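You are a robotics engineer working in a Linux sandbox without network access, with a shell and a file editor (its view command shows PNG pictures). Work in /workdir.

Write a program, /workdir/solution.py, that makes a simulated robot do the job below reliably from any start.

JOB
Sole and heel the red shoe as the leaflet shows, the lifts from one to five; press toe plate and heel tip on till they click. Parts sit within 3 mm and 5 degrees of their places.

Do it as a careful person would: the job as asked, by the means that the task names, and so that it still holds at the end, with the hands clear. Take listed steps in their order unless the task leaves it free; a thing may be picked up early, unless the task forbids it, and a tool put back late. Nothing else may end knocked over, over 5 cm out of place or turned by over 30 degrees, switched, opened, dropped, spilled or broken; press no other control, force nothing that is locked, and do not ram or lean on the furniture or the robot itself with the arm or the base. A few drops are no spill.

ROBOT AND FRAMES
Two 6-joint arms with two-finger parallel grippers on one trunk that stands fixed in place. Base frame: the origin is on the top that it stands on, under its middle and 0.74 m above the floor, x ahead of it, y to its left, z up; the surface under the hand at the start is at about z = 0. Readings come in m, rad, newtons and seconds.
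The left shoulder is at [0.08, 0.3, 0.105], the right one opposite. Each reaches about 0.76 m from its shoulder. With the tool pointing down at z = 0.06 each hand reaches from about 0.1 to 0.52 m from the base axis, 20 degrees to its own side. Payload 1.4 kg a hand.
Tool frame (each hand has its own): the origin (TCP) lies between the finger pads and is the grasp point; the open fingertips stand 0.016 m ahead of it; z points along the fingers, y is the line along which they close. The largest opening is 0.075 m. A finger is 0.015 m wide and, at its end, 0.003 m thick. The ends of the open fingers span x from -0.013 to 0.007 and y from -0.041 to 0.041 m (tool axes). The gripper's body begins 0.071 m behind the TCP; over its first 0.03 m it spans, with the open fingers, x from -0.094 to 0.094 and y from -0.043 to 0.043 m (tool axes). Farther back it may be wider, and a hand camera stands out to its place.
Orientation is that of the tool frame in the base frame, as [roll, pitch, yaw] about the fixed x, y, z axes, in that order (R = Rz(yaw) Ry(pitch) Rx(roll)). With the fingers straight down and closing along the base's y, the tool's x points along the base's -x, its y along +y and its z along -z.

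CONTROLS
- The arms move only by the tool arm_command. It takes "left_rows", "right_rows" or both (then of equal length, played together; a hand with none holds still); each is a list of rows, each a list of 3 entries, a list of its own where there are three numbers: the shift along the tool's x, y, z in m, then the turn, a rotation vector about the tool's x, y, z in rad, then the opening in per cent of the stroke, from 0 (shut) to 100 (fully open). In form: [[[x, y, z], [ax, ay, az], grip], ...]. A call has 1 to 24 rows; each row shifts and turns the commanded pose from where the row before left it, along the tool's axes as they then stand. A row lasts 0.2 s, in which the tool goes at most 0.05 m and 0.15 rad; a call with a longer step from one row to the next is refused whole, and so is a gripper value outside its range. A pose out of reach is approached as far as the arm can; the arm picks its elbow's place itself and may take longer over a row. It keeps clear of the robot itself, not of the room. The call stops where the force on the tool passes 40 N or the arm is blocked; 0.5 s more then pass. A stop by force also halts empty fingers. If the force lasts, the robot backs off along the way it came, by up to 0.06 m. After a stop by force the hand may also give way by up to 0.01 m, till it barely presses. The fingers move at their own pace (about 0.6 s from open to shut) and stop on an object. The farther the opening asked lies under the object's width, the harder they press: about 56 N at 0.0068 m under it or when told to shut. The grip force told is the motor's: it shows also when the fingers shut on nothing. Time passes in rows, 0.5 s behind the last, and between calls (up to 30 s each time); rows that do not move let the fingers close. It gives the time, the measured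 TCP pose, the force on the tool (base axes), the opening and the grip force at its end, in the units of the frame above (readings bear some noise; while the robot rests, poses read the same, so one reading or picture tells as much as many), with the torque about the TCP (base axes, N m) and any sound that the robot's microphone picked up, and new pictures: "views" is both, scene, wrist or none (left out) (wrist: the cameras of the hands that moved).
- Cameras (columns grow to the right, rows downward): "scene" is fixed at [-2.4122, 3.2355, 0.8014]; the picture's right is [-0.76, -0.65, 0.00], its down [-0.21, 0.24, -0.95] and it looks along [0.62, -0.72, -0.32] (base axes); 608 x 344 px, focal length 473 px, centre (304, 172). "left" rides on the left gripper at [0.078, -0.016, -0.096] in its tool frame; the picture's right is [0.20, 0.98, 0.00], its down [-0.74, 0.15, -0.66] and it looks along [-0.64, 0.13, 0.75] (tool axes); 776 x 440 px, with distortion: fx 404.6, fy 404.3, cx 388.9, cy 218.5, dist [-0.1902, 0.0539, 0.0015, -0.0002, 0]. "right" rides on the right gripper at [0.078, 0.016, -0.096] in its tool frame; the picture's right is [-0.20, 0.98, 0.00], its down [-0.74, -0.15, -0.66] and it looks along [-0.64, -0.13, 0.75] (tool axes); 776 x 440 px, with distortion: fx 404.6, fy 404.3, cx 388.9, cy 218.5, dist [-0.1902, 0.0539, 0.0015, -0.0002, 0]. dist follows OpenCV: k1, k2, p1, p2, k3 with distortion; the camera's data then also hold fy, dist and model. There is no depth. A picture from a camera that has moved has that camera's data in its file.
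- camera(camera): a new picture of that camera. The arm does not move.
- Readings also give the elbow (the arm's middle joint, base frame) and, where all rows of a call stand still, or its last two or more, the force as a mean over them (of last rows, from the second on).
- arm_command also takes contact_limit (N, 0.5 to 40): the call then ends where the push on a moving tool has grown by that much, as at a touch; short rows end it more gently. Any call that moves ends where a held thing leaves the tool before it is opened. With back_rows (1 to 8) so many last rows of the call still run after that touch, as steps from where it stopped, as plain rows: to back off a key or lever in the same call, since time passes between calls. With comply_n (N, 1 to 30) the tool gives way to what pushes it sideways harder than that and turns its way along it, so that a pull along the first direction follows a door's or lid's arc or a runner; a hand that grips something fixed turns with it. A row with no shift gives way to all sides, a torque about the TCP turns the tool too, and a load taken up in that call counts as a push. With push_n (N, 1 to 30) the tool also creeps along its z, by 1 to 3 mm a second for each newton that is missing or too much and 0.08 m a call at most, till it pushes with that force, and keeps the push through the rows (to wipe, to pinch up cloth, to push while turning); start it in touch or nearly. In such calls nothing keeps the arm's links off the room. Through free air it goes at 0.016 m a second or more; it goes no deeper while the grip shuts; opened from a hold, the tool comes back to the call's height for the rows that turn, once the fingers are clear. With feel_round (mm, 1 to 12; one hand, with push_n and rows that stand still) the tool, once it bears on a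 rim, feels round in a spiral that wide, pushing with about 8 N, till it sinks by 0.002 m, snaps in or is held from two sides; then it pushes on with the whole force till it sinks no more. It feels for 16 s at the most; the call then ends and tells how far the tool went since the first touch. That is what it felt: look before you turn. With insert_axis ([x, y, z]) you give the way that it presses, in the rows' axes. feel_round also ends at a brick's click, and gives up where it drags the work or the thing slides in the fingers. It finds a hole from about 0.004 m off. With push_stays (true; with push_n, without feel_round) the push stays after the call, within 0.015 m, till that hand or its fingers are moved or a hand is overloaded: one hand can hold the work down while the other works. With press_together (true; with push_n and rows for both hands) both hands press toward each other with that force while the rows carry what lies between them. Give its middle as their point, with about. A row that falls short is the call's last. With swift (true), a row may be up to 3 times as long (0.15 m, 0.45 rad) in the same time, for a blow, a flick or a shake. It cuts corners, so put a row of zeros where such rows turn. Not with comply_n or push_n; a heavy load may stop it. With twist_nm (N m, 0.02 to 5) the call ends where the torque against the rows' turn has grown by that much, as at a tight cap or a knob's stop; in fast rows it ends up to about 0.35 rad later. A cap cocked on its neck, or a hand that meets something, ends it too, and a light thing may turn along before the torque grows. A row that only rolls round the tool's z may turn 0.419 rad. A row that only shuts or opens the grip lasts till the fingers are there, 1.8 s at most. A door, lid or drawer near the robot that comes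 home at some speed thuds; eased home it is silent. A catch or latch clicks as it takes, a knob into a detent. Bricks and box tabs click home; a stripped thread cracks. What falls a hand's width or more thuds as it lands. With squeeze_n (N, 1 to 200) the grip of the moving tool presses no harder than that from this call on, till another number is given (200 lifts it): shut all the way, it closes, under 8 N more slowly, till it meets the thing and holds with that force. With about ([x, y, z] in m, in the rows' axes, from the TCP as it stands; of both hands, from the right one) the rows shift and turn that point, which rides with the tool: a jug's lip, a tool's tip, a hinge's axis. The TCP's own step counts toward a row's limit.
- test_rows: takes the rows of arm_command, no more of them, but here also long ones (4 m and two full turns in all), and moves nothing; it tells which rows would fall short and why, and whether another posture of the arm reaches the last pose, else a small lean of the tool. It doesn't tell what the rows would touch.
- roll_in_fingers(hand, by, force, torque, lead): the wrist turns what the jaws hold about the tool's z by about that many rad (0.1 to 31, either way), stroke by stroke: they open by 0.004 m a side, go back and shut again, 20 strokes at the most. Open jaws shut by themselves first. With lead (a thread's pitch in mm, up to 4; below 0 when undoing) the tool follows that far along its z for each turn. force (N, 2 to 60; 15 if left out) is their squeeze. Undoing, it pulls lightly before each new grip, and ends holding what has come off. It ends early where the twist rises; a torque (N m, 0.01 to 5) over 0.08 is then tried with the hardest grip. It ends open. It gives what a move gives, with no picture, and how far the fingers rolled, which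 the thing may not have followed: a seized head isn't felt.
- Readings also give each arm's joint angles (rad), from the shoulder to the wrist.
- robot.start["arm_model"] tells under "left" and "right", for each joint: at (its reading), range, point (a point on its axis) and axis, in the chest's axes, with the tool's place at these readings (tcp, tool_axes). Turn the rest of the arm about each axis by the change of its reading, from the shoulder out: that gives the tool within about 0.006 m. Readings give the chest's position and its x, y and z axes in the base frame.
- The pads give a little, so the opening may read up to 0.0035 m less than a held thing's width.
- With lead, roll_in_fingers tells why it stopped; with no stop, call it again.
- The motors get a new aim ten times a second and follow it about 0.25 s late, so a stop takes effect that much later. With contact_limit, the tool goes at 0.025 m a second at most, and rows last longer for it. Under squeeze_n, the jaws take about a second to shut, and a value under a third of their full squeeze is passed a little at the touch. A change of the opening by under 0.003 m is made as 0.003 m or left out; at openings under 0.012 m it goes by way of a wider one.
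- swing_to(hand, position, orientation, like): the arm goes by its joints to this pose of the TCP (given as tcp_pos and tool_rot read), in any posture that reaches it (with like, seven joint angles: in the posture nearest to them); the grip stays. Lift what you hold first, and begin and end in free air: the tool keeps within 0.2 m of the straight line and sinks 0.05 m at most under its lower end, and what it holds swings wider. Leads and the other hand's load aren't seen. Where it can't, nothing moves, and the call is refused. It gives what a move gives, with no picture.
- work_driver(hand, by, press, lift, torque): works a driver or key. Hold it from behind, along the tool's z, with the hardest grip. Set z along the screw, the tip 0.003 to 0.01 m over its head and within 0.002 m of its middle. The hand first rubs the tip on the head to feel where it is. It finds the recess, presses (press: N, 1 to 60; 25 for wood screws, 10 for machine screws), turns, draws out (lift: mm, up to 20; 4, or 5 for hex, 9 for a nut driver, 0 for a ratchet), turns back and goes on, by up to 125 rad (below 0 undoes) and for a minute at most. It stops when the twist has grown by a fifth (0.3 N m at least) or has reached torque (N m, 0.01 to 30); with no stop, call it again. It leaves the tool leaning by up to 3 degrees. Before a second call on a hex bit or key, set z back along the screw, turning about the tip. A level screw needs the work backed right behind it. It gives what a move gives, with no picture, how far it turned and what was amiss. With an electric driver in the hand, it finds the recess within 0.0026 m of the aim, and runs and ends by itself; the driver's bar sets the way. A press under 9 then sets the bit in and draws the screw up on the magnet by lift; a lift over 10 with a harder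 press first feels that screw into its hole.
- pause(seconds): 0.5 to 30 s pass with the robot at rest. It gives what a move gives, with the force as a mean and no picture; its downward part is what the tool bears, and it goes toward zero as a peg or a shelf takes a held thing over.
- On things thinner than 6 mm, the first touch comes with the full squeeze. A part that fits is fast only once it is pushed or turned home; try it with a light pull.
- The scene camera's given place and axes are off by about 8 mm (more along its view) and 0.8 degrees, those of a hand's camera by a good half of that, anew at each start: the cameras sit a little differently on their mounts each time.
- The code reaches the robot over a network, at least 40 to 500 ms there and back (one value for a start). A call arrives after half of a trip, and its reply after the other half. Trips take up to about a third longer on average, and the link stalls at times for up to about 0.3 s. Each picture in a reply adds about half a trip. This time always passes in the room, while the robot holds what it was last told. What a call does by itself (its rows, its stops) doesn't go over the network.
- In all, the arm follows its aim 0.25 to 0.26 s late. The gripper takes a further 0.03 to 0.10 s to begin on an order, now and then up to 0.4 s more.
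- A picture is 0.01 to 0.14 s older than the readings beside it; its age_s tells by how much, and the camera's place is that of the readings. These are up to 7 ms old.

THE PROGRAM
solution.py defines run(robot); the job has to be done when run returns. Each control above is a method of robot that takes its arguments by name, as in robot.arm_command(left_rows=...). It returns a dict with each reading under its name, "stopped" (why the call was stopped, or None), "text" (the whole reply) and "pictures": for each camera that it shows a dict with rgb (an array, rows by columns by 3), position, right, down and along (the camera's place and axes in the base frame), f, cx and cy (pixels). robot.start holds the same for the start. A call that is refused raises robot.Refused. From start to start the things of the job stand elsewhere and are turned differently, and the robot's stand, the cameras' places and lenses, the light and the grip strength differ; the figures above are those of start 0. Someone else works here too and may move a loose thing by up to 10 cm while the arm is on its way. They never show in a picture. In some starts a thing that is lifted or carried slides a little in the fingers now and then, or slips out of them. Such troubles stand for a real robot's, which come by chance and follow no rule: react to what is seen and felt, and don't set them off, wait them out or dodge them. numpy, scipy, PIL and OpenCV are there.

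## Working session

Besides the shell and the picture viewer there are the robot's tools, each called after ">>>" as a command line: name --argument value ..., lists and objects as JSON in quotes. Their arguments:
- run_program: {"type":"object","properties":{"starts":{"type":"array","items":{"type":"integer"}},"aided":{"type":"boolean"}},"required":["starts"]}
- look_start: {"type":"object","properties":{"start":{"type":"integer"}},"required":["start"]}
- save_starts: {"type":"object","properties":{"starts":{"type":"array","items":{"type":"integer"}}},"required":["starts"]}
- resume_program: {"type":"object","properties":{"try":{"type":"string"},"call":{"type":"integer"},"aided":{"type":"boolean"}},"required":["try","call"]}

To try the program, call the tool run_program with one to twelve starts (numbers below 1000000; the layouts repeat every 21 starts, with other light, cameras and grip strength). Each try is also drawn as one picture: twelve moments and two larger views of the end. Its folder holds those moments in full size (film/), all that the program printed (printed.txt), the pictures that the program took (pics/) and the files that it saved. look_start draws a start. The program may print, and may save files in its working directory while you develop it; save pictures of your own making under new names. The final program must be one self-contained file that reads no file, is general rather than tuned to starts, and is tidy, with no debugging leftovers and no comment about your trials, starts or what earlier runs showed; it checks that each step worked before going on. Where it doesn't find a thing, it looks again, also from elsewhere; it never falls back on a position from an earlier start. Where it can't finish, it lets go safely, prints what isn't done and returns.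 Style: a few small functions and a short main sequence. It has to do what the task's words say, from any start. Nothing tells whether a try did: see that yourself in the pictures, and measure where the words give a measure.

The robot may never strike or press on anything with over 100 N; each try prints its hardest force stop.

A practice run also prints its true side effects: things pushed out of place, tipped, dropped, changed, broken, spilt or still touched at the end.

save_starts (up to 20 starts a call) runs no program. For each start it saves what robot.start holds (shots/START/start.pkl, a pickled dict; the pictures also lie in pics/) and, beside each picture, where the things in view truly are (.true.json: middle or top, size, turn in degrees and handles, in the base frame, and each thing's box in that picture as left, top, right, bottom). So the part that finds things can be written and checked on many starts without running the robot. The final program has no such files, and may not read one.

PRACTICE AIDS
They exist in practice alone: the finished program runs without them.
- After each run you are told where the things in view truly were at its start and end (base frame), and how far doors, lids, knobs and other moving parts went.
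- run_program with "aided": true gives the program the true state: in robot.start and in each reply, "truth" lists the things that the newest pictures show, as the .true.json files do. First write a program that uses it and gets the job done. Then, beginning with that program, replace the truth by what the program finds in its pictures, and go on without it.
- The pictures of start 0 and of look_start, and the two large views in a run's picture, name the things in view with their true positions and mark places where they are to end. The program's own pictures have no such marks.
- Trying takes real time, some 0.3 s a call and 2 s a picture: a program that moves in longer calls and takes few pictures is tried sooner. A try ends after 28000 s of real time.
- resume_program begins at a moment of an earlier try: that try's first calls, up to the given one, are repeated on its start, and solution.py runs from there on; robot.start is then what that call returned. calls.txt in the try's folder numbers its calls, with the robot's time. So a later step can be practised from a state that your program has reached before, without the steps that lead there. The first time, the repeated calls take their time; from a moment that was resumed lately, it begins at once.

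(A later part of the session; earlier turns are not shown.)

```bash
cd /workdir; wc -l src/*; cat src/g_job.py
```

```text
   91 src/a_geom.py
  273 src/b_shape.py
  255 src/c_vision.py
  177 src/d_arm.py
  270 src/e_world.py
   75 src/f_route.py
  603 src/g_job.py
  142 src/z_dev.py
 1886 total
# ---------------------------------------------------------------- getting ready

def find_shoe(world):
    arm = world.left
    for pan in (0.4, 0.7, 0.1, 1.0, 0.55, -0.2):
        arm.swing(tucked(np.r_[pan, arm.at[1:5], pan]))
        if world.spot_shoe(arm):
            return
    raise Failed("the red shoe is not to be seen")


def view_shoe(world, arm, along, yaw, distance):
    """Look at a place along the shoe from one side."""
    shoe = world.shoe.pose
    if gaze(world, arm, apply(shoe, np.array([along, 0, 0.015])), heading(shoe) + yaw * DEG, distance):
        world.look(arm)


def calibrate(world):
    """Fit the cameras to the fingers, find the shoe and look at it from all sides that the work needs."""
    for arm in world.arms:
        for _ in range(3):
            travel(world, arm)
            if world.fit_fingers(arm):
                break
            arm.shift((0, 0, -0.03))
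        else:
            raise Failed(f"the {arm.hand} camera does not show the fingers")
    find_shoe(world)
    left, right = world.arms
    for side in (0.05, 90, 0.21), (0.13, 60, 0.2), (0.06, 20, 0.22), (0.07, 130, 0.2):
        view_shoe(world, left, *side)
    for part, lean in (TOE_PLATE, 28), (LIFTS[0], 15), (SOLE, -18):
        travel(world, left, up(0.05) @ world.seat(part) @ part.grip(lean * DEG).pose)
        world.look(left)
    travel(world, left)
    for side in (0.14, 140, 0.23), (0.12, 110, 0.22), (0.15, 170, 0.21):
        view_shoe(world, right, *side)
    travel(world, right)


# ---------------------------------------------------------------- finding and taking parts

def use(world, arm):
    """Rest the other arm, out of this one's way."""
    other = world.other(arm)
    if np.abs(other.q - resting(other)).max() > 0.1:
        travel(world, other)


OPEN_TABLE = (0.2, 0.1)
SURVEY = [(0.26, 0), (0.31, 20), (0.19, 25), (0.37, 28), (0.27, 55), (0.41, 8), (0.18, -10), (0.38, 55), (0.3, -28),
          (0.17, 65), (0.3, 76), (0.2, -50)]


def outward(arm, point):
    return np.arctan2(*(point - arm.points[0])[1::-1])


def confirm(world, part, turns=(20, -20, 50, -50)):
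    """Look at a part where it is expected, from a side where a mere drawing does not pass. Gives the arm that saw it."""
    mark = world.places[part]
    point = mark.pose[:3, 3]
    arm, yaw, distance = world.left, heading(world.shoe.pose) + 60 * DEG, 0.17
    if point[2] < 0.1:
        arm = world.nearer(point)[0]
        yaw, distance = outward(arm, point), 0.21
    use(world, arm)
    for turn in turns:
        if gaze(world, arm, point, yaw + turn * DEG, distance):
            fit = world.look(arm)[1].get(mark)
            if fit and fit.support > 0.6 and fit.weakest > 0.3 and fit.share > 0.5:
                return arm
    world.forget(part)
    return None


def seek(world, part):
    """Look around for a part, first where it was last. Gives the side of it that is seen."""
    hint = world.last.get(part.name, (world.right if part in HEEL_PARTS else world.left).points[0] + (0.26, 0, 0))
    stops = [(arm, arm.points[0] * (1, 1, 0) + reach * np.array([np.cos(pan), np.sin(pan), 0]), 0)
             for arm in world.arms for reach, pan in np.array(SURVEY) * (1, DEG)]
    if part.name in world.last:
        stops += [(world.left, apply(world.shoe.pose, np.array([along, 0, 0.03])), 0) for along in (0.03, 0.15)]
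        stops += [(world.nearer(hint)[0], hint * (1, 1, 0), turn) for turn in (25, -25)]
    stops.sort(key=lambda stop: norm((stop[1] - hint)[:2]))
    for arm, point, turn in stops + [(arm, point, 35) for arm, point, _ in stops]:
        use(world, arm)
        if gaze(world, arm, point, outward(arm, point) + turn * DEG, 0.26):
            votes = Counter()
            lost, side = part.name in world.last, world.spot(arm, part, votes)
            if side and (arm := confirm(world, side)) and lost:
                side = world.spot(arm, part, votes) or side
                confirm(world, side, (-35, 55, -10, 20))
            if side in world.places:
                world.lay_out(side)
                return side
    raise Failed(f"the {part.name} is not to be seen")


def ease(world, arm, part, T, width, ample=MM):
    """How freely the hand stands at T and comes down to it: over 0 it can, and at 1 there is ample room."""
    score = 1
    for height, give in (0, 0), (0.015, 0), (0.045, 0.3):
        if score > 0:
            score = min(score, (arm.margin(up(height) @ T) + give) / 0.07 - 1)
    for height, wanted in (0.0025, MM), (0.015, ample), (0.03, ample), (0.045, ample):
        if score > 0:
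            score = min(score, clearance(world, arm, up(height) @ T, width, part) / wanted)
    return score


def gets_down(arm, T):
    """Whether the arm can come down to T and a little beyond without meeting the robot itself."""
    return arm.reaches(up(0.02) @ T, pose((-0.004, 0, -0.003)) @ T)


def setting_grips(world, part):
    """The grips in which the left hand can set a part, the best first."""
    over = up(part.entry + 3 * MM) @ world.seat(part)
    return sorted((grip for grip in part.setting_grips() if world.left.margin(over @ grip.pose) > 0.07),
                  key=lambda grip: world.left.margin(over @ grip.pose) < 0.13)


def options(world, part):
    """Groups of grips with their arm, the best first, and whether the part can be set in them."""
    arms = world.nearer(world.places[part].pose[:3, 3])
    if arms[0] is world.left and part.side > 0:
        yield world.left, setting_grips(world, part), True
    ways = product(arms, (0, 7, -7, 13, -13, 20, -20), range(len(part.holds)), (0, np.pi))
    for arm, cant, hold, turn in sorted(ways, key=lambda way: part.pointed(way[2])):
        yield arm, [part.grip(lean * DEG, cant * DEG, hold, turn) for lean in (15, 25, 5, -5, -15, 35, -25)], False


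def choose_grip(world, part):
    """The arm, grip and opening to take a part with, and whether it can then be set without a new grip."""
    rest = world.rest(part)
    for arm, grips, direct in options(world, part):
        grips = [grip for grip in grips
                 if all(norm(log(inv(T) @ rest @ grip.pose) / spread(8, 9)) > 1 for T in world.blocked)]
        for gap in 12 * MM, 6 * MM:
            eases = [ease(world, arm, part, rest @ grip.pose, min(grip.width + gap, 0.075)) for grip in grips]
            for k in np.argsort(np.negative(eases), kind="stable"):
                if eases[k] > 0 and gets_down(arm, rest @ grips[k].pose):
                    return arm, grips[k], min(grips[k].width + gap, 0.075), direct
    return None


def lift(world, arm):
    """Draw the hand straight up till it is clear."""
    T = arm.tool()
    height = next((h for h in (0.02, 0.035) if clearance(world, arm, up(h) @ T) > 0.004), 0.05)
    arm.go(up(height) @ T, gain=0)


def approach(world, arm, part, grip, opening):
    """Bring the open fingers down round a part, looking on the way. Where they bear on the table they ease off."""
    mark, raised = world.places[part], 0
    wide = min(clearance(world, arm, up(h) @ mark.pose @ grip.pose, 0.075, part) for h in (0.015, 0.045)) > 0.004
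    arm.open(0.075 if wide else opening)
    travel(world, arm, up(0.045) @ mark.pose @ grip.pose)
    for step, height in enumerate((0.015, 0.006, 0, 0, 0, 0, 0, 0)):
        if mark not in world.look(arm)[1]:
            world.forget(part)
            raise Missed(f"The {part.name} is not where it was.")
        T = mark.pose @ grip.pose
        if arm.force[2] > 7 and arm.tool()[2, 3] < T[2, 3] + 2 * MM:
            arm.press(1)
            raised = max(0, arm.tool()[2, 3] - T[2, 3])
        T = up(raised) @ T
        if np.abs(log(inv(arm.tool()) @ T) / spread((1.2, 1.2, 0.6), 1.5)).max() < max(1, step - 4):
            return
        if step == 1:
            arm.open(opening)
        if not arm.go(up(height) @ T, gain=0.7 if step else 1, contact_limit=12) and arm.tool()[2, 3] > T[2, 3] + 2.5 * MM:
            break
    world.blocked.append(T)
    raise Missed(f"Something is in the hand's way at the {part.name}.")


def shut(arm, part, T, grip):
    """Shut the fingers on a part at T; tell whether they hold it."""
    arm.open(0, squeeze_n=10 if part.black else 200)
    if abs(arm.width - grip.width) < 5 * MM:
        grasp = inv(arm.tool()) @ T
        arm.held, arm.span, arm.grasp = part, grip.width, pose((0, -(grasp @ grip.hold)[1, 3], 0)) @ grasp
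        arm.grasps = [arm.grasp]
    return arm.held is part


def pick(world, arm, part, grip, opening):
    """Take a part from where it lies."""
    use(world, arm)
    approach(world, arm, part, grip, opening)
    if not shut(arm, part, world.places[part].pose, grip):
        world.blocked.append(arm.tool())
        raise Missed(f"The fingers missed the {part.name}.")
    world.blocked, world.stock = [], [other for other in world.stock if other is not part]
    del world.places[part]
    lift(world, arm)
    world.look(arm)


def let_go(world, arm):
    """Open the fingers a little and draw them up; expect the part where it was."""
    part, T = arm.held, arm.tool() @ arm.grasp
    arm.held = None
    arm.open(arm.width + 8 * MM)
    lift(world, arm)
    arm.open(0.075)
    return T


def handiness(world, part, rest):
    """How freely the hands could take a part that lay at rest, from 0 to 1."""
    grips = [part.grip(lean * DEG, 0, hold, turn)
             for lean, hold, turn in product((5, 15, 25), range(len(part.holds)), (0, np.pi))]
    score, arm, grip = max(((ease(world, arm, part, rest @ grip.pose, grip.width + 12 * MM, 8 * MM), arm, grip)
                            for arm, grip in product(world.arms, grips)), key=lambda way: way[0])
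    return score if score > 0 and gets_down(arm, rest @ grip.pose) else 0


def drags(world, part):
    """Shifts that meet nothing, else that only brush a low edge; short ones by a board, and none away behind the shoe.

    The best make the part handy, or take it toward the open table or off what it leans on."""
    def merit(shift):
        way = norm((T[:3, 3] + shift)[:2] - OPEN_TABLE)
        return 0.2 * handiness(world, part, pose(shift) @ T) + shift @ T[:3, 2] - way - norm(shift) / 4

    T = world.rest(part)
    outline = apply(up(0.003) @ T, part.shape.points[::4])
    tight = min(world.distances(outline, part).min(), 0) - MM
    lengths = (0.03, 0.06, 0.09) if world.board_gaps(part, T).min() > 3 * MM else (0.03,)
    shifts = np.array([length * level((0, 0, 0), yaw * DEG)[:3, 0] for length, yaw in product(lengths, range(0, 360, 20))])
    shifts = shifts[shifts[:, 0] < max(0.011, world.shoe.pose[0, 3] - T[0, 3])]
    gaps = np.array([world.distances(np.vstack([outline + t * shift for t in np.arange(1, 10) / 9]), part).min()
                     for shift in shifts])
    return sorted(shifts[gaps > (tight if gaps.max() > tight else tight - 4 * MM)], key=merit, reverse=True)[:18]


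def touches(world, part):
    """Poses, leaning this way and that, in which shut fingertips rest on top of a part; near its middle first."""
    T, rng = world.rest(part), np.random.default_rng(len(world.shots))
    inner, tips = apply(T @ up(-part.thick / 2), part.face), np.array(list(product((7, -3.8), (-2.8, 2.8), [16]))) * MM
    for inward in np.linspace(0.8, -1.2, 2500).clip(0):
        spot = np.average(rng.choice(inner, 2), 0, rng.random(2))
        column = spot + inward * (inner.mean(0) - spot) + np.outer(np.arange(-20, 60), (0, 0, MM))
        within = column[part.shape.distances(apply(inv(T), column)) < 0]
        if len(within):
            turn = pointing(rng.uniform(-np.pi, np.pi), 58 * DEG * rng.random() ** 0.6) @ level((0, 0, 0), rng.uniform(0, 6.3))
            yield pose(within[-1]) @ turn @ pose(-tips[apply(turn, tips)[:, 2].argmin()])


def choose_stroke(world, part):
    """The arm, the first pose of its fingertips and the shift for dragging a part."""
    def fits(T):
        return arm.margin(T) > 0.07 and clearance(world, arm, up(0.004) @ T, 0, part) > spare

    def behind(T, way):
        """Rubber does not follow fingertips that press on it, so they come down behind it."""
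        far = ((apply(T, np.array([0, 0, 0.016])) - outline) @ way).max() + 0.012
        return pose(-far * way - (0, 0, part.thick)) @ T

    shifts, outline, stroke = drags(world, part), apply(world.rest(part), part.shape.points), None
    for spare in 2 * MM, -1.5 * MM:
        for T, arm in product(touches(world, part), world.arms):
            if shifts and norm(T[:3, 3] - arm.points[0]) < 0.57 and all(fits(T @ up(-back)) for back in (0, 0.025, 0.05)):
                for k, shift in enumerate(shifts):
                    start = behind(T, unit(shift)) if part.black else T
                    end = pose(shift) @ start
                    way = [start @ up(-0.05), start, pose(shift / 2) @ start, end, end @ up(-0.04)]
                    if all(map(fits, way[::-1])) and arm.reaches(*way):
                        shifts, stroke = shifts[:k], (arm, start, shift)
                        break
        if stroke:
            return stroke
    raise Failed(f"the {part.name} lies out of reach")


def rake(world, part):
    """Drag a part that cannot be gripped where it lies, pressing lightly with shut fingertips."""
    (arm, T, shift), mark = choose_stroke(world, part), world.places[part]
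    touch = inv(mark.pose) @ T
    use(world, arm)
    arm.open(0, squeeze_n=10)
    travel(world, arm, up(0.008) @ T @ up(-0.05))
    for back in 0.025, 0.005, 0:
        world.look(arm)
        arm.go(up(0.006) @ mark.pose @ touch @ up(-back), contact_limit=12)
    arm.press(5)
    if arm.tool()[2, 3] < (mark.pose @ touch)[2, 3] + 5 * MM:
        arm.press(6, shift + 0.008 * unit(shift))
    clear = up(0.012) @ arm.tool()
    for back in 0, 0, 0.04:
        arm.go(clear @ up(-back), gain=1)
    world.forget(part)
    world.last[part.name] = mark.pose[:3, 3] + shift
    travel(world, arm)
    arm.open(0.075)


def check_board(world, part):
    """See whether the board of a part still stands where it did, by the next part on it."""
    for other in world.stock:
        if other.board is part.board and other.name != part.name:
            return world.lay_out(locate(world, other))


def berths(world, lying):
    """Poses for a thing with these points on the bare table, from between the arms outward."""
    grid = product(np.arange(0.14, 0.42, 0.02), np.arange(-0.22, 0.56, 0.02))
    for place in sorted(grid, key=lambda place: norm(np.subtract(place, OPEN_TABLE))):
        if world.distances(np.array([[*place, 0.005]])) > 0.02:
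            poses = [level((*place, 0), yaw) for yaw in np.arange(0, 360, 20) * DEG]
            yield from (T for T in poses if world.distances(apply(T, lying)).min() > 0.015)


def choose_berth(world, arm):
    """The tool's pose for laying the held part down where the left hand then takes it best."""
    part, grips = arm.held, (setting_grips(world, arm.held) or arm.held.setting_grips())[:2]
    tool = part.lying @ inv(arm.grasp)
    excess = max(0., np.pi - tilt(tool) - 33 * DEG)
    tool = pose(turn=excess * unit(np.cross([0, 0, 1], tool[:3, 2]))) @ tool
    points = apply(tool, np.r_[hand_points(round(arm.width, 3))[0], apply(arm.grasp, part.shape.points)])
    tool, best, chosen = up(-points[:, 2].min()) @ tool, 0, None
    for k, T in enumerate(berths(world, apply(part.lying, part.shape.points[::4]))):
        score = ease(world, arm, part, T @ tool, arm.width + 8 * MM, 8 * MM)
        if score > best:
            taking = max(ease(world, world.left, part, T @ part.lying @ grip.pose, grip.width + 12 * MM, 8 * MM)
                         for grip in grips)
            score = min(score, max(taking, 0.01))
        if score > best and arm.reaches(up(0.04) @ T @ tool, T @ tool):
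            best, chosen = score, T @ tool
        if best > max(1 - (k + 1) / 400, 0.01 * (k < 1000)):
            break
    if chosen is None:
        raise Failed(f"there is no room to lay the {part.name} down")
    return chosen


def set_down(world, arm):
    """Lay the held part on the table."""
    use(world, arm)
    part, T = arm.held, choose_berth(world, arm)
    travel(world, arm, up(0.04) @ T)
    world.look(arm)
    arm.go(up(0.008) @ T, gain=1)
    arm.shift((0, 0, -0.016), pace=0.002, contact_limit=5)
    world.place(part, let_go(world, arm))
    world.look(arm)


def choose_meeting(world, giver, taker):
    """The giver's pose for holding its part up between the arms, and the taker's grip on the part's other side."""
    part, tool = giver.held.other, inv(giver.grasp @ giver.held.overturned())
    grips = [part.grip(lean * DEG, 0, hold, turn) for lean, hold, turn in product((5, 20), range(len(part.holds)), (0, np.pi))]
    grips = [grip for grip in grips if finger_shape(giver.width).distances(
        apply(inv(tool) @ up(-0.004) @ grip.pose, hand_points(round(grip.width, 3))[0])).min() > 0.005]
    places = [level((0.25, 0, 0.28), yaw * DEG) @ pose(turn=(-np.sign(taker.points[0, 1]) * np.pi / 2, 0, 0))
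              @ pose(turn=(0, 0, roll * DEG)) for yaw, roll in product((0, -20, 20), range(0, 360, 20))]
    places = [T for T in places if giver.margin(T @ tool) > 0.1 and clearance(world, giver, T @ tool) > 0.01]
    choices = [(min(giver.margin(T @ tool), taker.margin(T @ grip.pose), taker.margin(T @ up(0.06) @ grip.pose)), T, grip)
               for T, grip in product(places, grips) if clearance(world, taker, T @ grip.pose) > 0.01]
    margin, T, grip = max(choices, key=lambda choice: choice[0], default=(0, None, None))
    if margin < 0.1:
        raise Missed(f"The hands cannot pass the {part.name} in this grip.")
    return T @ tool, grip


def turn_over(world, giver):
    """Pass the held part to the other hand, which takes it from its other side. Gives that arm."""
    taker, part = world.other(giver), giver.held.other
    T, grip = choose_meeting(world, giver, taker)
    travel(world, giver, T)
    world.place(part, giver.tool() @ giver.grasp @ giver.held.overturned(), 3, 2)
    mark = world.places[part]
    away = 0.06 * mark.pose[:3, 2]
    try:
        travel(world, taker, pose(away) @ mark.pose @ grip.pose)
        for height in 0.025, 0.008, -0.002, -0.002:
            world.look(taker)
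            taker.go(mark.pose @ up(height) @ grip.pose, contact_limit=10)
    finally:
        del world.places[part]
    if not shut(taker, part, mark.pose, grip):
        taker.open(0.075)
        taker.shift(away)
        raise Missed(f"The fingers missed the {part.name}.")
    giver.held = None
    giver.open(0.075)
    giver.shift(-away)
    taker.shift(away)
    return taker


# ---------------------------------------------------------------- setting parts

def miss(world, part, T):
    """How far a part at T lies beside its seat, how far over it at its pins, and how far over or under it anywhere."""
    points = np.r_[part.pins[:2], part.face]
    off = apply(inv(world.seat(part)) @ T, points) - points
    return norm(off[:, :2], axis=1).max(), off[:2, 2].max(), np.abs(off[:, 2]).max()


def align(world, part, aim, turns, **options):
    """Bring the held part to a pose relative to its seat, looking after each move; tell how it misses the seat."""
    arm = world.left
    for _ in range(turns):
        arm.go(world.seat(part) @ aim @ inv(arm.grasp), **options)
        world.look(arm)
        beside, _, over = miss(world, part, arm.tool() @ arm.grasp @ inv(aim))
        if (beside < 0.6 * MM and over < 1.3 * MM) or arm.force[2] > 15:
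            break
    return miss(world, part, arm.tool() @ arm.grasp)


def thread(world, part):
    """Get the held part on to its pins, trying a little to each side if it stops on them; press it on if it clicks."""
    presses = 0
    for x, y in np.array([(0, 0), (0, 0), (0, 1), (0, -1), (1, 0), (-1, 0), (0, 2), (0, -2)]) * 0.8 * MM:
        align(world, part, pose((x, y, part.entry + 0.002)), 7)
        world.left.heard = ""
        _, height, _ = align(world, part, pose((x, y, part.entry - 0.004)), 1, gain=0.3, pace=0.002)
        if height < part.entry - (1.2 if part.clicks else 2.2) * MM:
            if not part.clicks or click(world.left):
                return True
            presses += 1
        align(world, part, up(part.entry + 0.006), 1, gain=0.3)
        if presses == 2:
            break
    return False


def click(arm):
    """Press down ever harder till a click is heard, then ease off; tell whether there was one."""
    for force in 14, 22, 30:
        if "snap" not in arm.heard:
            arm.press(force)
    arm.press(2)
    return "snap" in arm.heard


def lower(world, part):
    """Lower the held part the rest of the way, anew while it is seen to stop on a rim; then take the load off the hand."""
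    for attempt in range(3):
        hover = up(part.rim + (2 + attempt) * MM)
        align(world, part, hover, 1, gain=0.3, pace=0.004, contact_limit=12)
        if part not in LIFTS:
            align(world, part, hover, 3, contact_limit=12)
        beside, _, over = align(world, part, up(part.rim / 4), 1, gain=0.3, pace=0.002)
        if part in LIFTS or over < 0.75 * part.rim or beside < (0.7 + 0.15 * attempt) * MM:
            break
    for _ in range(4):
        if world.left.force[2] > 8:
            world.left.shift((0, 0, MM))


def insert(world, part):
    """Bring the held part over its seat, lower it on to it and let it go; tell whether it is home."""
    arm = world.left
    travel(world, arm, up(part.entry + 0.018) @ world.seat(part) @ inv(arm.grasp))
    world.look(arm)
    align(world, part, up(part.entry + 0.006), 1, gain=1)
    if part is HEEL_TIP:
        arm.open(0, squeeze_n=200)
        world.look(arm)
    if part is not CORK and not thread(world, part):
        set_down(world, arm)
        world.forget(part)
        return False
    if not part.clicks:
        lower(world, part)
    let_go(world, arm)
    return inspect(world, part) or part.clicks or nudge(world, part)


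def inspect(world, part):
    """Tell whether a part that was just let go sits in its seat; if not, expect it where it seems to be."""
    arm = world.left
    view = world.snap(arm)
    whole = Shape().add(world.shoe.shape, np.eye(4)).add(part.shape, part.seat)
    fit = view.track(whole, inv(arm.camera()) @ world.shoe.pose, 2 * world.doubt(arm, world.shoe))
    if fit.support > 0.55:
        world.note(arm, {world.shoe: fit})
    tight = spread((0.5, 0.5, 0.3), (0.3, 0.3, 1))
    fit, _ = view.beside(part).check(part, inv(arm.camera()) @ world.seat(part), tight, spread(2, 4))
    world.place(part, arm.camera() @ fit.pose, 3)
    return fit.support > 0.55 and seated(world, part)


def seated(world, part):
    beside, _, over = miss(world, part, world.places[part].pose)
    return beside < 2 * MM and over < 1.5 * MM


def sweep(world, part, hold):
    """Close the fingers gently over the hollow, so that a part which hangs on its rim drops in."""
    arm, rim = world.left, up(part.rim) @ world.seat(part)
    grips = [part.grip(lean * DEG, 0, hold, turn) for lean, turn in product((15, -15, 25, -25), (0, np.pi))]
    grip = max(grips, key=lambda grip: ease(world, arm, part, rim @ grip.pose, grip.width + 12 * MM))
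    del world.places[part]
    travel(world, arm, up(0.025) @ rim @ grip.pose)
    arm.open(grip.width + 12 * MM)
    for height in 0.008, 0.002, 0, 0:
        world.look(arm)
        arm.go(up(height) @ rim @ grip.pose, pace=0.003, contact_limit=8)
    arm.open(grip.width - 5 * MM, squeeze_n=10)
    arm.open(grip.width + 8 * MM)
    lift(world, arm)
    arm.open(0.075)


def nudge(world, part):
    """Work a part that lies askew on the rim of its hollow into it; tell whether it is home."""
    for hold in (1, 0) if part in (SHANK, CORK) else ():
        beside, _, over = miss(world, part, world.places[part].pose)
        if beside > 5 * MM or over > 7 * MM:
            break
        sweep(world, part, hold)
        if inspect(world, part):
            return True
    return False


def locate(world, part):
    """The side of a part that lies up, once it has been seen where it is."""
    for side in part, part.other:
        if side in world.places and confirm(world, side):
            return side
    return seek(world, part)


def advance(world, part):
    """Find the part and take the next step with it; tell whether it is home."""
    side = locate(world, part)
    if side is part and ((seated(world, part) and not part.clicks) or nudge(world, part)):
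        return True
    choice = choose_grip(world, side)
    if not choice:
        rake(world, side)
        check_board(world, part)
        return False
    arm, grip, opening, direct = choice
    pick(world, arm, side, grip, opening)
    if direct:
        return insert(world, part)
    set_down(world, arm if side is part else turn_over(world, arm))
    return False


def recover(world):
    """After a miss or a slip: lay down what is still held, note where to look for the rest, and get the hands clear."""
    for arm in world.arms:
        if arm.held and arm.width > 2 * MM:
            arm.grasps, arm.span = [], arm.width
            with suppress(Failed):
                set_down(world, arm)
        if arm.held:
            world.last[arm.held.name], arm.held = (arm.tool() @ arm.grasp)[:3, 3], None
        if clearance(world, arm, arm.tool()) < 0.012:
            if not arm.opening:
                arm.open(arm.width + 8 * MM)
            lift(world, arm)
        arm.open(0.075)


def fit_part(world, part):
    for _ in range(20):
        try:
            if advance(world, part):
                return world.join(part)
        except Missed as trouble:
            print(trouble)
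            recover(world)
    raise Failed(f"the {part.name} could not be set")


def review(world):
    """Look at the finished shoe once more: the parts that close it must still sit in their seats."""
    world.loose = [TOE_PLATE, HEEL_TIP]
    for side in (0.1, 90, 0.23), (0.13, 60, 0.21), (0.06, 110, 0.21):
        view_shoe(world, world.left, *side)
        world.loose = [part for part in world.loose if not inspect(world, part)]
        if not world.loose:
            return
    raise Failed("a last look does not show every part in its seat")


def run(robot):
    world = World(robot)
    try:
        calibrate(world)
        locate(world, LIFTS[0])
        for part in PARTS:
            fit_part(world, part)
        review(world)
    except (Failed, robot.Refused) as trouble:
        print(f"Stopped: {trouble}. Not done: {', '.join(part.name for part in world.loose)}.")
    with suppress(Failed, robot.Refused):
        recover(world)
        for arm in world.arms:
            travel(world, arm)
```

```bash
cd /workdir; cat src/e_world.py; cat src/f_route.py
```

```text
# ---------------------------------------------------------------- the world

class Mark:
    """A thing at rest, with what is known of its pose before any picture."""

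    def __init__(self, shape, T, sigma):
        self.shape, self.pose, self.prior, self.sigma, self.columns = shape, T, T, sigma, None


class World:
    """Where the things lie and how the arms err, as all pictures so far are best explained."""

    ARM_SIGMA = np.r_[spread((15, 8, 8), 1), np.array([1, 1, 1, 4, 4, 4]) * DEG, spread(1, 0.25)]
    LOCAL_SIGMA, FIT_SIGMA = spread(0.3, 0.1), spread(0.15, 0.3)

    def __init__(self, robot):
        self.left, self.right = self.arms = Arm(robot, "left"), Arm(robot, "right")
        self.left.columns, self.right.columns = np.arange(36).reshape(2, 18)
        self.marks, self.shots, self.shoe, self.boards = [], [], None, {}
        self.loose, self.stock, self.places, self.last, self.blocked = list(PARTS), list(PARTS), {}, {}, []
        self.covariance = np.diag(np.tile(self.ARM_SIGMA, 2) ** 2)

    def add(self, shape, T, sigma):
        mark = Mark(shape, T, sigma)
        mark.columns = len(self.covariance) + np.arange(6)
        self.marks.append(mark)
        self.covariance = block_diag(self.covariance, np.diag(sigma ** 2))
        return mark

    def effects(self, arm, bent):
        """The tool's pose at these joint angles, and how each error of the arm moves it."""
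        chain, twists, *_ = arm.chain(bent + arm.offsets)
        back = adjoint(inv(chain @ arm.flange))
        return arm.base @ chain @ arm.flange, np.c_[back, back @ twists, np.eye(6)]

    def adjust(self):
        """One Gauss-Newton step on the arms' errors and the marks' poses. Each picture has a small error of its own."""
        hold = 1 / np.concatenate([self.ARM_SIGMA] * 2 + [mark.sigma for mark in self.marks]) ** 2
        state = np.concatenate([np.r_[log(arm.base), arm.offsets, log(arm.flange)] for arm in self.arms]
                               + [log(inv(mark.prior) @ mark.pose) for mark in self.marks])
        H, g, systems = np.diag(hold), -hold * state, []
        for shot in self.shots:
            tool, effects = self.effects(shot.arm, shot.bent)
            columns = np.concatenate([shot.arm.columns] + [mark.columns for mark in shot.fits])
            misses = [log(inv(tool @ shot.arm.mount @ fit.pose) @ mark.pose) for mark, fit in shot.fits.items()]
            B = np.vstack([-adjoint(inv(mark.pose) @ tool) for mark in shot.fits])
            W, J = shot.info * shot.trust[:, None], np.c_[B @ effects, np.eye(len(B))]
            gain = np.linalg.solve(np.diag(shot.calm / self.LOCAL_SIGMA ** 2) + B.T @ W @ B, B.T @ W)
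            pull = J.T @ (W - W @ B @ gain)
            H[np.ix_(columns, columns)] += pull @ J
            g[columns] -= pull @ np.concatenate(misses)
            systems.append((shot, columns, np.concatenate(misses), J, B, gain))
        self.covariance = inv(H)
        step = self.covariance @ g
        for arm in self.arms:
            base, offsets, flange = step[arm.columns].reshape(3, 6)
            arm.base, arm.offsets, arm.flange = arm.base @ exp(base), arm.offsets + offsets, arm.flange @ exp(flange)
        for mark in self.marks:
            mark.pose = mark.pose @ exp(step[mark.columns])
        for shot, columns, miss, J, B, gain in systems:
            miss = miss + J @ step[columns]
            local = -gain @ miss
            miss = miss + B @ local
            shot.trust = np.repeat(1 / (1 + (miss * (shot.info @ miss)).reshape(-1, 6).sum(1) / 12), 6)
            shot.calm, shot.arm.local = min(1, 10 / (4 + norm(local / self.LOCAL_SIGMA) ** 2)), exp(local)
        return np.abs(step).max()

    def note(self, arm, fits):
        """Take in the fits of one picture."""
        floor = np.diag(self.FIT_SIGMA ** 2)
        info = block_diag(*[fit.info @ inv(np.eye(6) + floor @ fit.info) for fit in fits.values()])
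        self.shots.append(SimpleNamespace(arm=arm, bent=arm.bent, fits=fits, info=info, trust=np.ones(len(info)), calm=1))
        for turn in range(8):
            if self.adjust() < 0.002 and turn:
                break

    def doubt(self, arm, mark):
        """The covariance of the mark's pose as the arm's camera will see it."""
        tool, effects = self.effects(arm, arm.bent)
        B, columns = -adjoint(inv(mark.pose) @ tool), np.r_[arm.columns, mark.columns]
        J = np.c_[B @ effects, np.eye(6)]
        return J @ self.covariance[np.ix_(columns, columns)] @ J.T + B * (2 * self.LOCAL_SIGMA) ** 2 @ B.T

    def sight(self, view, arm, mark):
        """The fit of a mark where it is expected; None where it does not show there."""
        T = inv(arm.camera()) @ mark.pose
        blockers = [] if mark is self.shoe else [(self.shoe.shape, inv(arm.camera()) @ self.shoe.pose)]
        if norm(T[:3, 3]) > 0.45 or len(view.edges(mark.shape, T, blockers)[0]) < 25:
            return None
        fit = view.track(mark.shape, T, 2 * self.doubt(arm, mark), blockers)
        return fit if fit.support > 0.5 and fit.share > 0.2 and (mark is self.shoe or facing(fit.pose) > 0.25) else None

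    def snap(self, arm):
        """A picture in which the fingers are known to hide things."""
        view = arm.picture()
        view.blockers = [(finger_shape(arm.width), inv(arm.mount))]
        return view

    def look(self, arm):
        """Take a picture and learn from all known things in it. Gives the view and their fits."""
        view = self.snap(arm)
        if arm.held and arm.grasps:
            self.fit_held(view, arm)
        fits = {mark: fit for mark in [self.shoe, *self.places.values()] if (fit := self.sight(view, arm, mark))}
        if fits:
            self.note(arm, fits)
        else:
            arm.local = np.eye(4)
        return view, fits

    def fit_held(self, view, arm):
        """Find how the held part sits in the fingers: in one of the ways that it has sat, unless it has plainly slid."""
        part, shape, seen, tight = arm.held, arm.held.shape, view.beside(arm.held), spread(0.35, (0.4, 0.4, 1))
        T = max((inv(arm.mount) @ grasp for grasp in arm.grasps), key=lambda T: seen.refine(shape, T, tight).support)
        for wide in spread(2, 4), spread(6, 12):
            fit, moved = seen.check(part, T, tight, wide)
            if fit.support > 0.6:
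                break
        if fit.support < 0.4:
            raise Missed(f"The {part.name} does not show in the fingers.")
        arm.grasp = arm.mount @ fit.pose
        arm.grasps += [arm.grasp] * moved
        view.blockers.append((shape, fit.pose))

    def fit_fingers(self, arm):
        """Find how the camera sits on the hand, from its open fingers; tell whether they showed well."""
        moves = np.random.default_rng(0).normal(size=(6000, 6)) * spread((6, 4, 6), 0)
        fit = arm.picture().search(finger_shape(arm.width), inv(arm.mount), moves, sigma=spread(6, 0.3))[0]
        if fit.support > 0.7:
            arm.mount = inv(fit.pose)
        return fit.support > 0.7

    def spot_shoe(self, arm):
        """Seek the shoe at the largest red patch in a picture; tell whether it is there."""
        view, eye = self.snap(arm), arm.camera()
        red, green, blue = cv2.GaussianBlur(view.rgb, (0, 0), 2).transpose(2, 0, 1) + 10
        _, labels, sizes, _ = cv2.connectedComponentsWithStats(((red > 2.3 * np.maximum(green, blue))
                                                                & view.free(())).astype(np.uint8))
        if sizes[1:, 4].max(initial=0) < 2500:
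            return False
        patch = meet(eye, np.argwhere(labels == 1 + sizes[1:, 4].argmax())[::10, ::-1], SHOE_HEIGHT - 0.005)
        middle, shape, fits = patch.mean(0), shoe_shape(), []
        way = np.linalg.svd(patch - middle, full_matrices=False)[2][0]
        moves = np.random.default_rng(0).normal(size=(30000, 6)) * spread((18, 18, 10), (3, 3, 7))
        moves = moves @ adjoint(pose((0.09, 0, 0.02))).T
        for yaw in np.arctan2(way[1], way[0]) + np.array([0, np.pi]):
            T = level((*middle[:2], SHOE_HEIGHT), yaw) @ pose((-0.08, 0, 0))
            fits += view.search(shape, inv(eye) @ T, moves)
        fit = max(fits, key=lambda fit: fit.support * min(fit.share, 0.6))
        if fit.support < 0.55 or fit.share < 0.5:
            return False
        T = eye @ fit.pose
        self.shoe = self.add(shape, level((*T[:2, 3], SHOE_HEIGHT), heading(T)), spread((50, 50, 2), (0.1, 0.1, 20)))
        self.note(arm, {self.shoe: fit})
        return True

    def guesses(self, part, eye, uv):
        """Batches of poses for a part that shows at these pixels: lying, then tipped, on edge or on the shoe."""
        rng = np.random.default_rng(len(self.shots))
        yaws = np.arange(0, 2 * np.pi, max(5 * MM / part.radius, 3 * DEG))
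        grid = len(uv) * len(yaws)
        kinds = [(up(part.foot), [0, BOARD_HEIGHT, BLOCK_HEIGHT, BLOCK_HEIGHT], 0, grid)]
        if part.name in self.last:
            kinds += [(part.lying, [0, 0, BOARD_HEIGHT], DEG, 2 * grid)] * bool(part.lying[0, 2])
            kinds += [(part.lying, 0.003 + np.linspace(0, 0.25) ** 2, 16 * DEG, 3 * grid),
                      (up(0), np.linspace(0.12, 0.18), 16 * DEG, 3 * grid)]
            kinds += [(T, [0, 0, BOARD_HEIGHT], 3 * DEG, grid) for T in part.standing]
        for rest, heights, sway, count in kinds * bool(grid):
            k = rng.permutation(count)[:200000]
            places = meet(eye, uv[k % len(uv)], rng.choice(heights, (len(k), 1)) + rest[2, 3] + part.thick) - (0, 0, part.thick)
            turns = Rotation.from_euler("xyz", np.c_[sway * rng.normal(size=(len(k), 2)), yaws[k // len(uv) % len(yaws)]])
            turns, sight = turns * Rotation.from_matrix(rest[:3, :3]), eye[:3, 3] - places
            likely = (norm(sight, axis=1) < 0.4) & ((turns.apply([0, 0, 1]) * unit(sight)).sum(1) > 0.4)
            likely &= (places[:, 0] > 0.03) & (np.hypot(places[:, 0] - 0.06, np.abs(places[:, 1]) - 0.3) < 0.57)
            if heights[0] > 0.1:
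                likely &= self.shoe.shape.distances(apply(inv(self.shoe.pose), places)) < 0.05
            if likely.sum() > 50:
                yield np.c_[places, turns.as_rotvec()][likely], bool(heights[0] > 0.1)

    def sightings(self, view, eye, sides, uv, others):
        """Fits of the sides of a part round these pixels that have its colour, each with a score and its side."""
        found = []
        for side in sides:
            for moves, on_shoe in self.guesses(side, eye, uv):
                for fit in view.search(side.shape, inv(eye), moves, others[on_shoe:], plate=True):
                    colour = view.colour(side, fit.pose, others[on_shoe:])
                    rivals = [suits(other, colour) for other in HEEL_PARTS if other.board is side.board]
                    if fit.share > 0.7 and facing(fit.pose) > 0.35 and suits(side, colour) >= max([0.6, *rivals]):
                        doubtful = 0.05 * (tilt(eye @ fit.pose) > 5 * DEG) - view.markings(side, fit.pose)
                        found.append(((fit.support + fit.weakest) / 2 - doubtful, side, fit))
        return found

    def spot(self, arm, part, votes):
        """Seek a part anywhere in a new picture, either way up if it has been lost. Gives the side with the most votes."""
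        (view, known), eye, lost = self.look(arm), arm.camera(), part.name in self.last
        others = [(self.shoe.shape, inv(eye) @ self.shoe.pose)]
        others += [(other.shape, known[mark].pose) for other, mark in self.places.items() if mark in known
                   and known[mark].support > 0.65 and other.name != part.name and other.board is part.board is HEEL_BOARD]
        sides = [part, part.other][:1 + lost]
        found = self.sightings(view, eye, sides, view.patches(part, others[1:]), others)
        if found and lost:
            places = np.array([fit.pose[:3, 3] for *_, fit in found])
            for place in distinct(places, np.array([fit.support + fit.weakest for *_, fit in found]), 0.025, 2):
                near = place + 0.2 * part.radius * np.random.default_rng(0).normal(size=(400, 3))
                found += self.sightings(view, eye, sides, project(near), others)
        found.sort(key=lambda three: three[0])
        best = {side: (score, fit) for score, side, fit in found if fit.support > 0.62 and fit.weakest > 0.45}
        votes.update({side: score - 0.5 for side, (score, _) in best.items()})
        side = max(best, key=votes.get, default=None)
        if side:
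            self.places.pop(side.other, None)
            self.place(side, eye @ best[side][1].pose)
            self.note(arm, {self.places[side]: best[side][1]})
        return side

    def place(self, part, T, shift=10, turn=5):
        """Expect a part at T. One that is low down and nearly level lies flat."""
        flat = tilt(T) < 5 * DEG and T[2, 3] < 0.05
        T = level(T[:3, 3], heading(T)) if flat else T
        self.places[part] = self.add(part.shape, T, spread(shift, (0.4, 0.4, turn) if flat else turn))

    def lay_out(self, part):
        """A part found on its block tells where its board and the other parts on that are."""
        mark = self.places[part]
        if part in self.stock and abs(mark.pose[2, 3] - part.home[2, 3]) < 6 * MM and tilt(mark.pose) < 12 * DEG:
            self.boards[part.board] = Shape().add(part.board, inv(part.home)), mark
            for other in self.stock:
                if other.board is part.board and other is not part:
                    self.place(other, mark.pose @ inv(part.home) @ other.home, 3, 2)

    def forget(self, part):
        self.last[part.name] = self.places.pop(part).pose[:3, 3]

    def obstacles(self, spare=None):
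        """The shapes and poses of all known things but the spared part."""
        things = [(self.shoe.shape, self.shoe), (PINS, self.shoe), *self.boards.values()] if self.shoe else []
        things += [(part.shape, mark) for part, mark in self.places.items() if part is not spare]
        return [(TRUNK, np.eye(4))] + [(shape, mark.pose) for shape, mark in things]

    def distances(self, points, spare=None):
        """About how far each of the points is from the things on the table."""
        return np.min([shape.distances(apply(inv(T), points)) for shape, T in self.obstacles(spare)], axis=0)

    def board_gaps(self, part, T):
        """About how far each edge point of a part at T is from the boards."""
        gaps = [shape.distances(apply(inv(mark.pose) @ T, part.shape.points)) for shape, mark in self.boards.values()]
        return np.min([np.ones(len(part.shape.points)), *gaps], axis=0)

    def rest(self, part):
        """The pose of a part, raised a little where it seems to sink into the table or a board."""
        def sunk(T):
            return -np.minimum(apply(T, part.shape.points)[:, 2], self.board_gaps(part, T)).clip(max=0).sum()

        return min((up(height * MM) @ self.places[part].pose for height in range(9)), key=sunk)

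    def other(self, arm):
        return self.arms[arm is self.left]

    def nearer(self, point):
        """The arms, first the one on whose side a point lies."""
        return self.arms if point[1] > 0.06 else self.arms[::-1]

    def seat(self, part):
        return self.shoe.pose @ part.seat

    def join(self, part):
        """From now on the part belongs to the shoe."""
        self.shoe.shape.add(part.shape, part.seat)
        self.loose.remove(part)
        self.places.pop(part, None)
# ---------------------------------------------------------------- ways through free air

def clearance(world, arm, T, width=None, spare=None):
    """About how much more room than they need the arm at T and what it holds have, leaving out the spared part."""
    points, need = hand_points(round(arm.width if width is None else width, 3))
    if arm.held and arm.held is not spare:
        load = apply(arm.grasp, arm.held.shape.points[::3])
        points, need = np.r_[points, load], np.r_[need, [1.5 * MM] * len(load)]
    forearm = arm.forearm(T)
    points, need = np.r_[apply(T, points), forearm], np.r_[need, np.linspace(0.04, 0.058, len(forearm))]
    return (np.minimum(points[:, 2], world.distances(points, spare)) - need).min()


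def tucked(q):
    """The posture drawn in and raised, in which the arm swings over everything."""
    return np.r_[np.clip(q[0], -1, 1), -0.32, 1.714, 1.429, np.pi / 2, q[5]]


def resting(arm):
    """The posture in which an arm waits; the left one turns aside, as the right one comes far over."""
    return tucked(arm.at) - (0.5 * (arm.hand == "left"), 0, 0, 0, 0, 0)


def room(world, arm, stations):
    """The least clearance on the way through the stations."""
    return min(clearance(world, arm, arm.tool(a + t ** 1.5 * (b - a)))
               for a, b in zip(stations, stations[1:]) for t in np.linspace(0, 1, 13)[1:])


def way_out(world, arm, q):
    """Stations from q to the tucked posture that keep clear of things."""
    T, ways = arm.tool(q), [[q, tucked(q)]]
    wanted = min(0.015, clearance(world, arm, T))
    for shift in [(0, 0, 0.03), (-0.04, 0, 0.02), (0, 0.04, 0.03), (0, 0.07, 0.06), (-0.07, 0, 0.02), (0, -0.05, 0.04)]:
        if room(world, arm, ways[-1]) >= wanted:
            return ways[-1]
        if arm.margin(pose(shift) @ T) > -0.3:
            aside = arm.nearest(pose(shift) @ T, 0.04)
            ways.append([q, aside, tucked(aside)])
    return max(ways, key=lambda way: room(world, arm, way))


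def route(world, arm, q, least):
    """Stations to q. The arm draws in by the least share or more, then rears, till it crosses high and clear of things."""
    if not least and norm(log(inv(arm.tool()) @ arm.tool(q)) / spread(120, 50)) < 1 and room(world, arm, [arm.q, q]) > 0.012:
        return [q]
    out, back = way_out(world, arm, arm.q), way_out(world, arm, q)
    for share, rear in [*product(np.linspace(least, 1, 6), [0]), (1, 0.12), (1, 0.24)]:
        ends = [way[-2] + share * (way[-1] - way[-2]) - (0, rear, 0, 0, 0, 0) for way in (out, back)]
        x, _, z = np.transpose([arm.tool(between)[:3, 3] for between in np.linspace(*ends, 7)])
        if x.max() < 0.38 and z.min() > 0.075 and room(world, arm, [ends[0], np.mean(ends, 0), ends[1]]) > 0.02:
            break
    return out[1:-1] + ends + back[-2::-1]


def travel(world, arm, T=None):
    """Go to a pose through free air, or with none to the resting posture."""
    q = resting(arm) if T is None else arm.nearest(T, 0.04)
    if not any(arm.swing(*route(world, arm, q, least)) for least in (0, 1)):
        raise Missed(f"The {arm.hand} arm did not get through.")


def gaze(world, arm, target, yaw, distance):
    """Bring a place into the camera's view, keeping short of the backdrop of leaflets; tell whether that can be done."""
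    for farther, lean in product((0, 0.03, 0.06), np.arange(0, 36, 4) * DEG):
        sight = apply(arm.mount, (distance + farther) * unit(np.array([0, -0.17, 1])))
        T = pose(target) @ pointing(yaw, lean) @ pose(-sight)
        free = T[2, 3] > 0.075 and BACKDROP.distances(apply(T, hand_points(0.075)[0])).min() > 0
        if free and arm.margin(T) > 0.08 and clearance(world, arm, T) > 0.012:
            try:
                travel(world, arm, T)
            except Missed:
                return False
            return True
    return False
```

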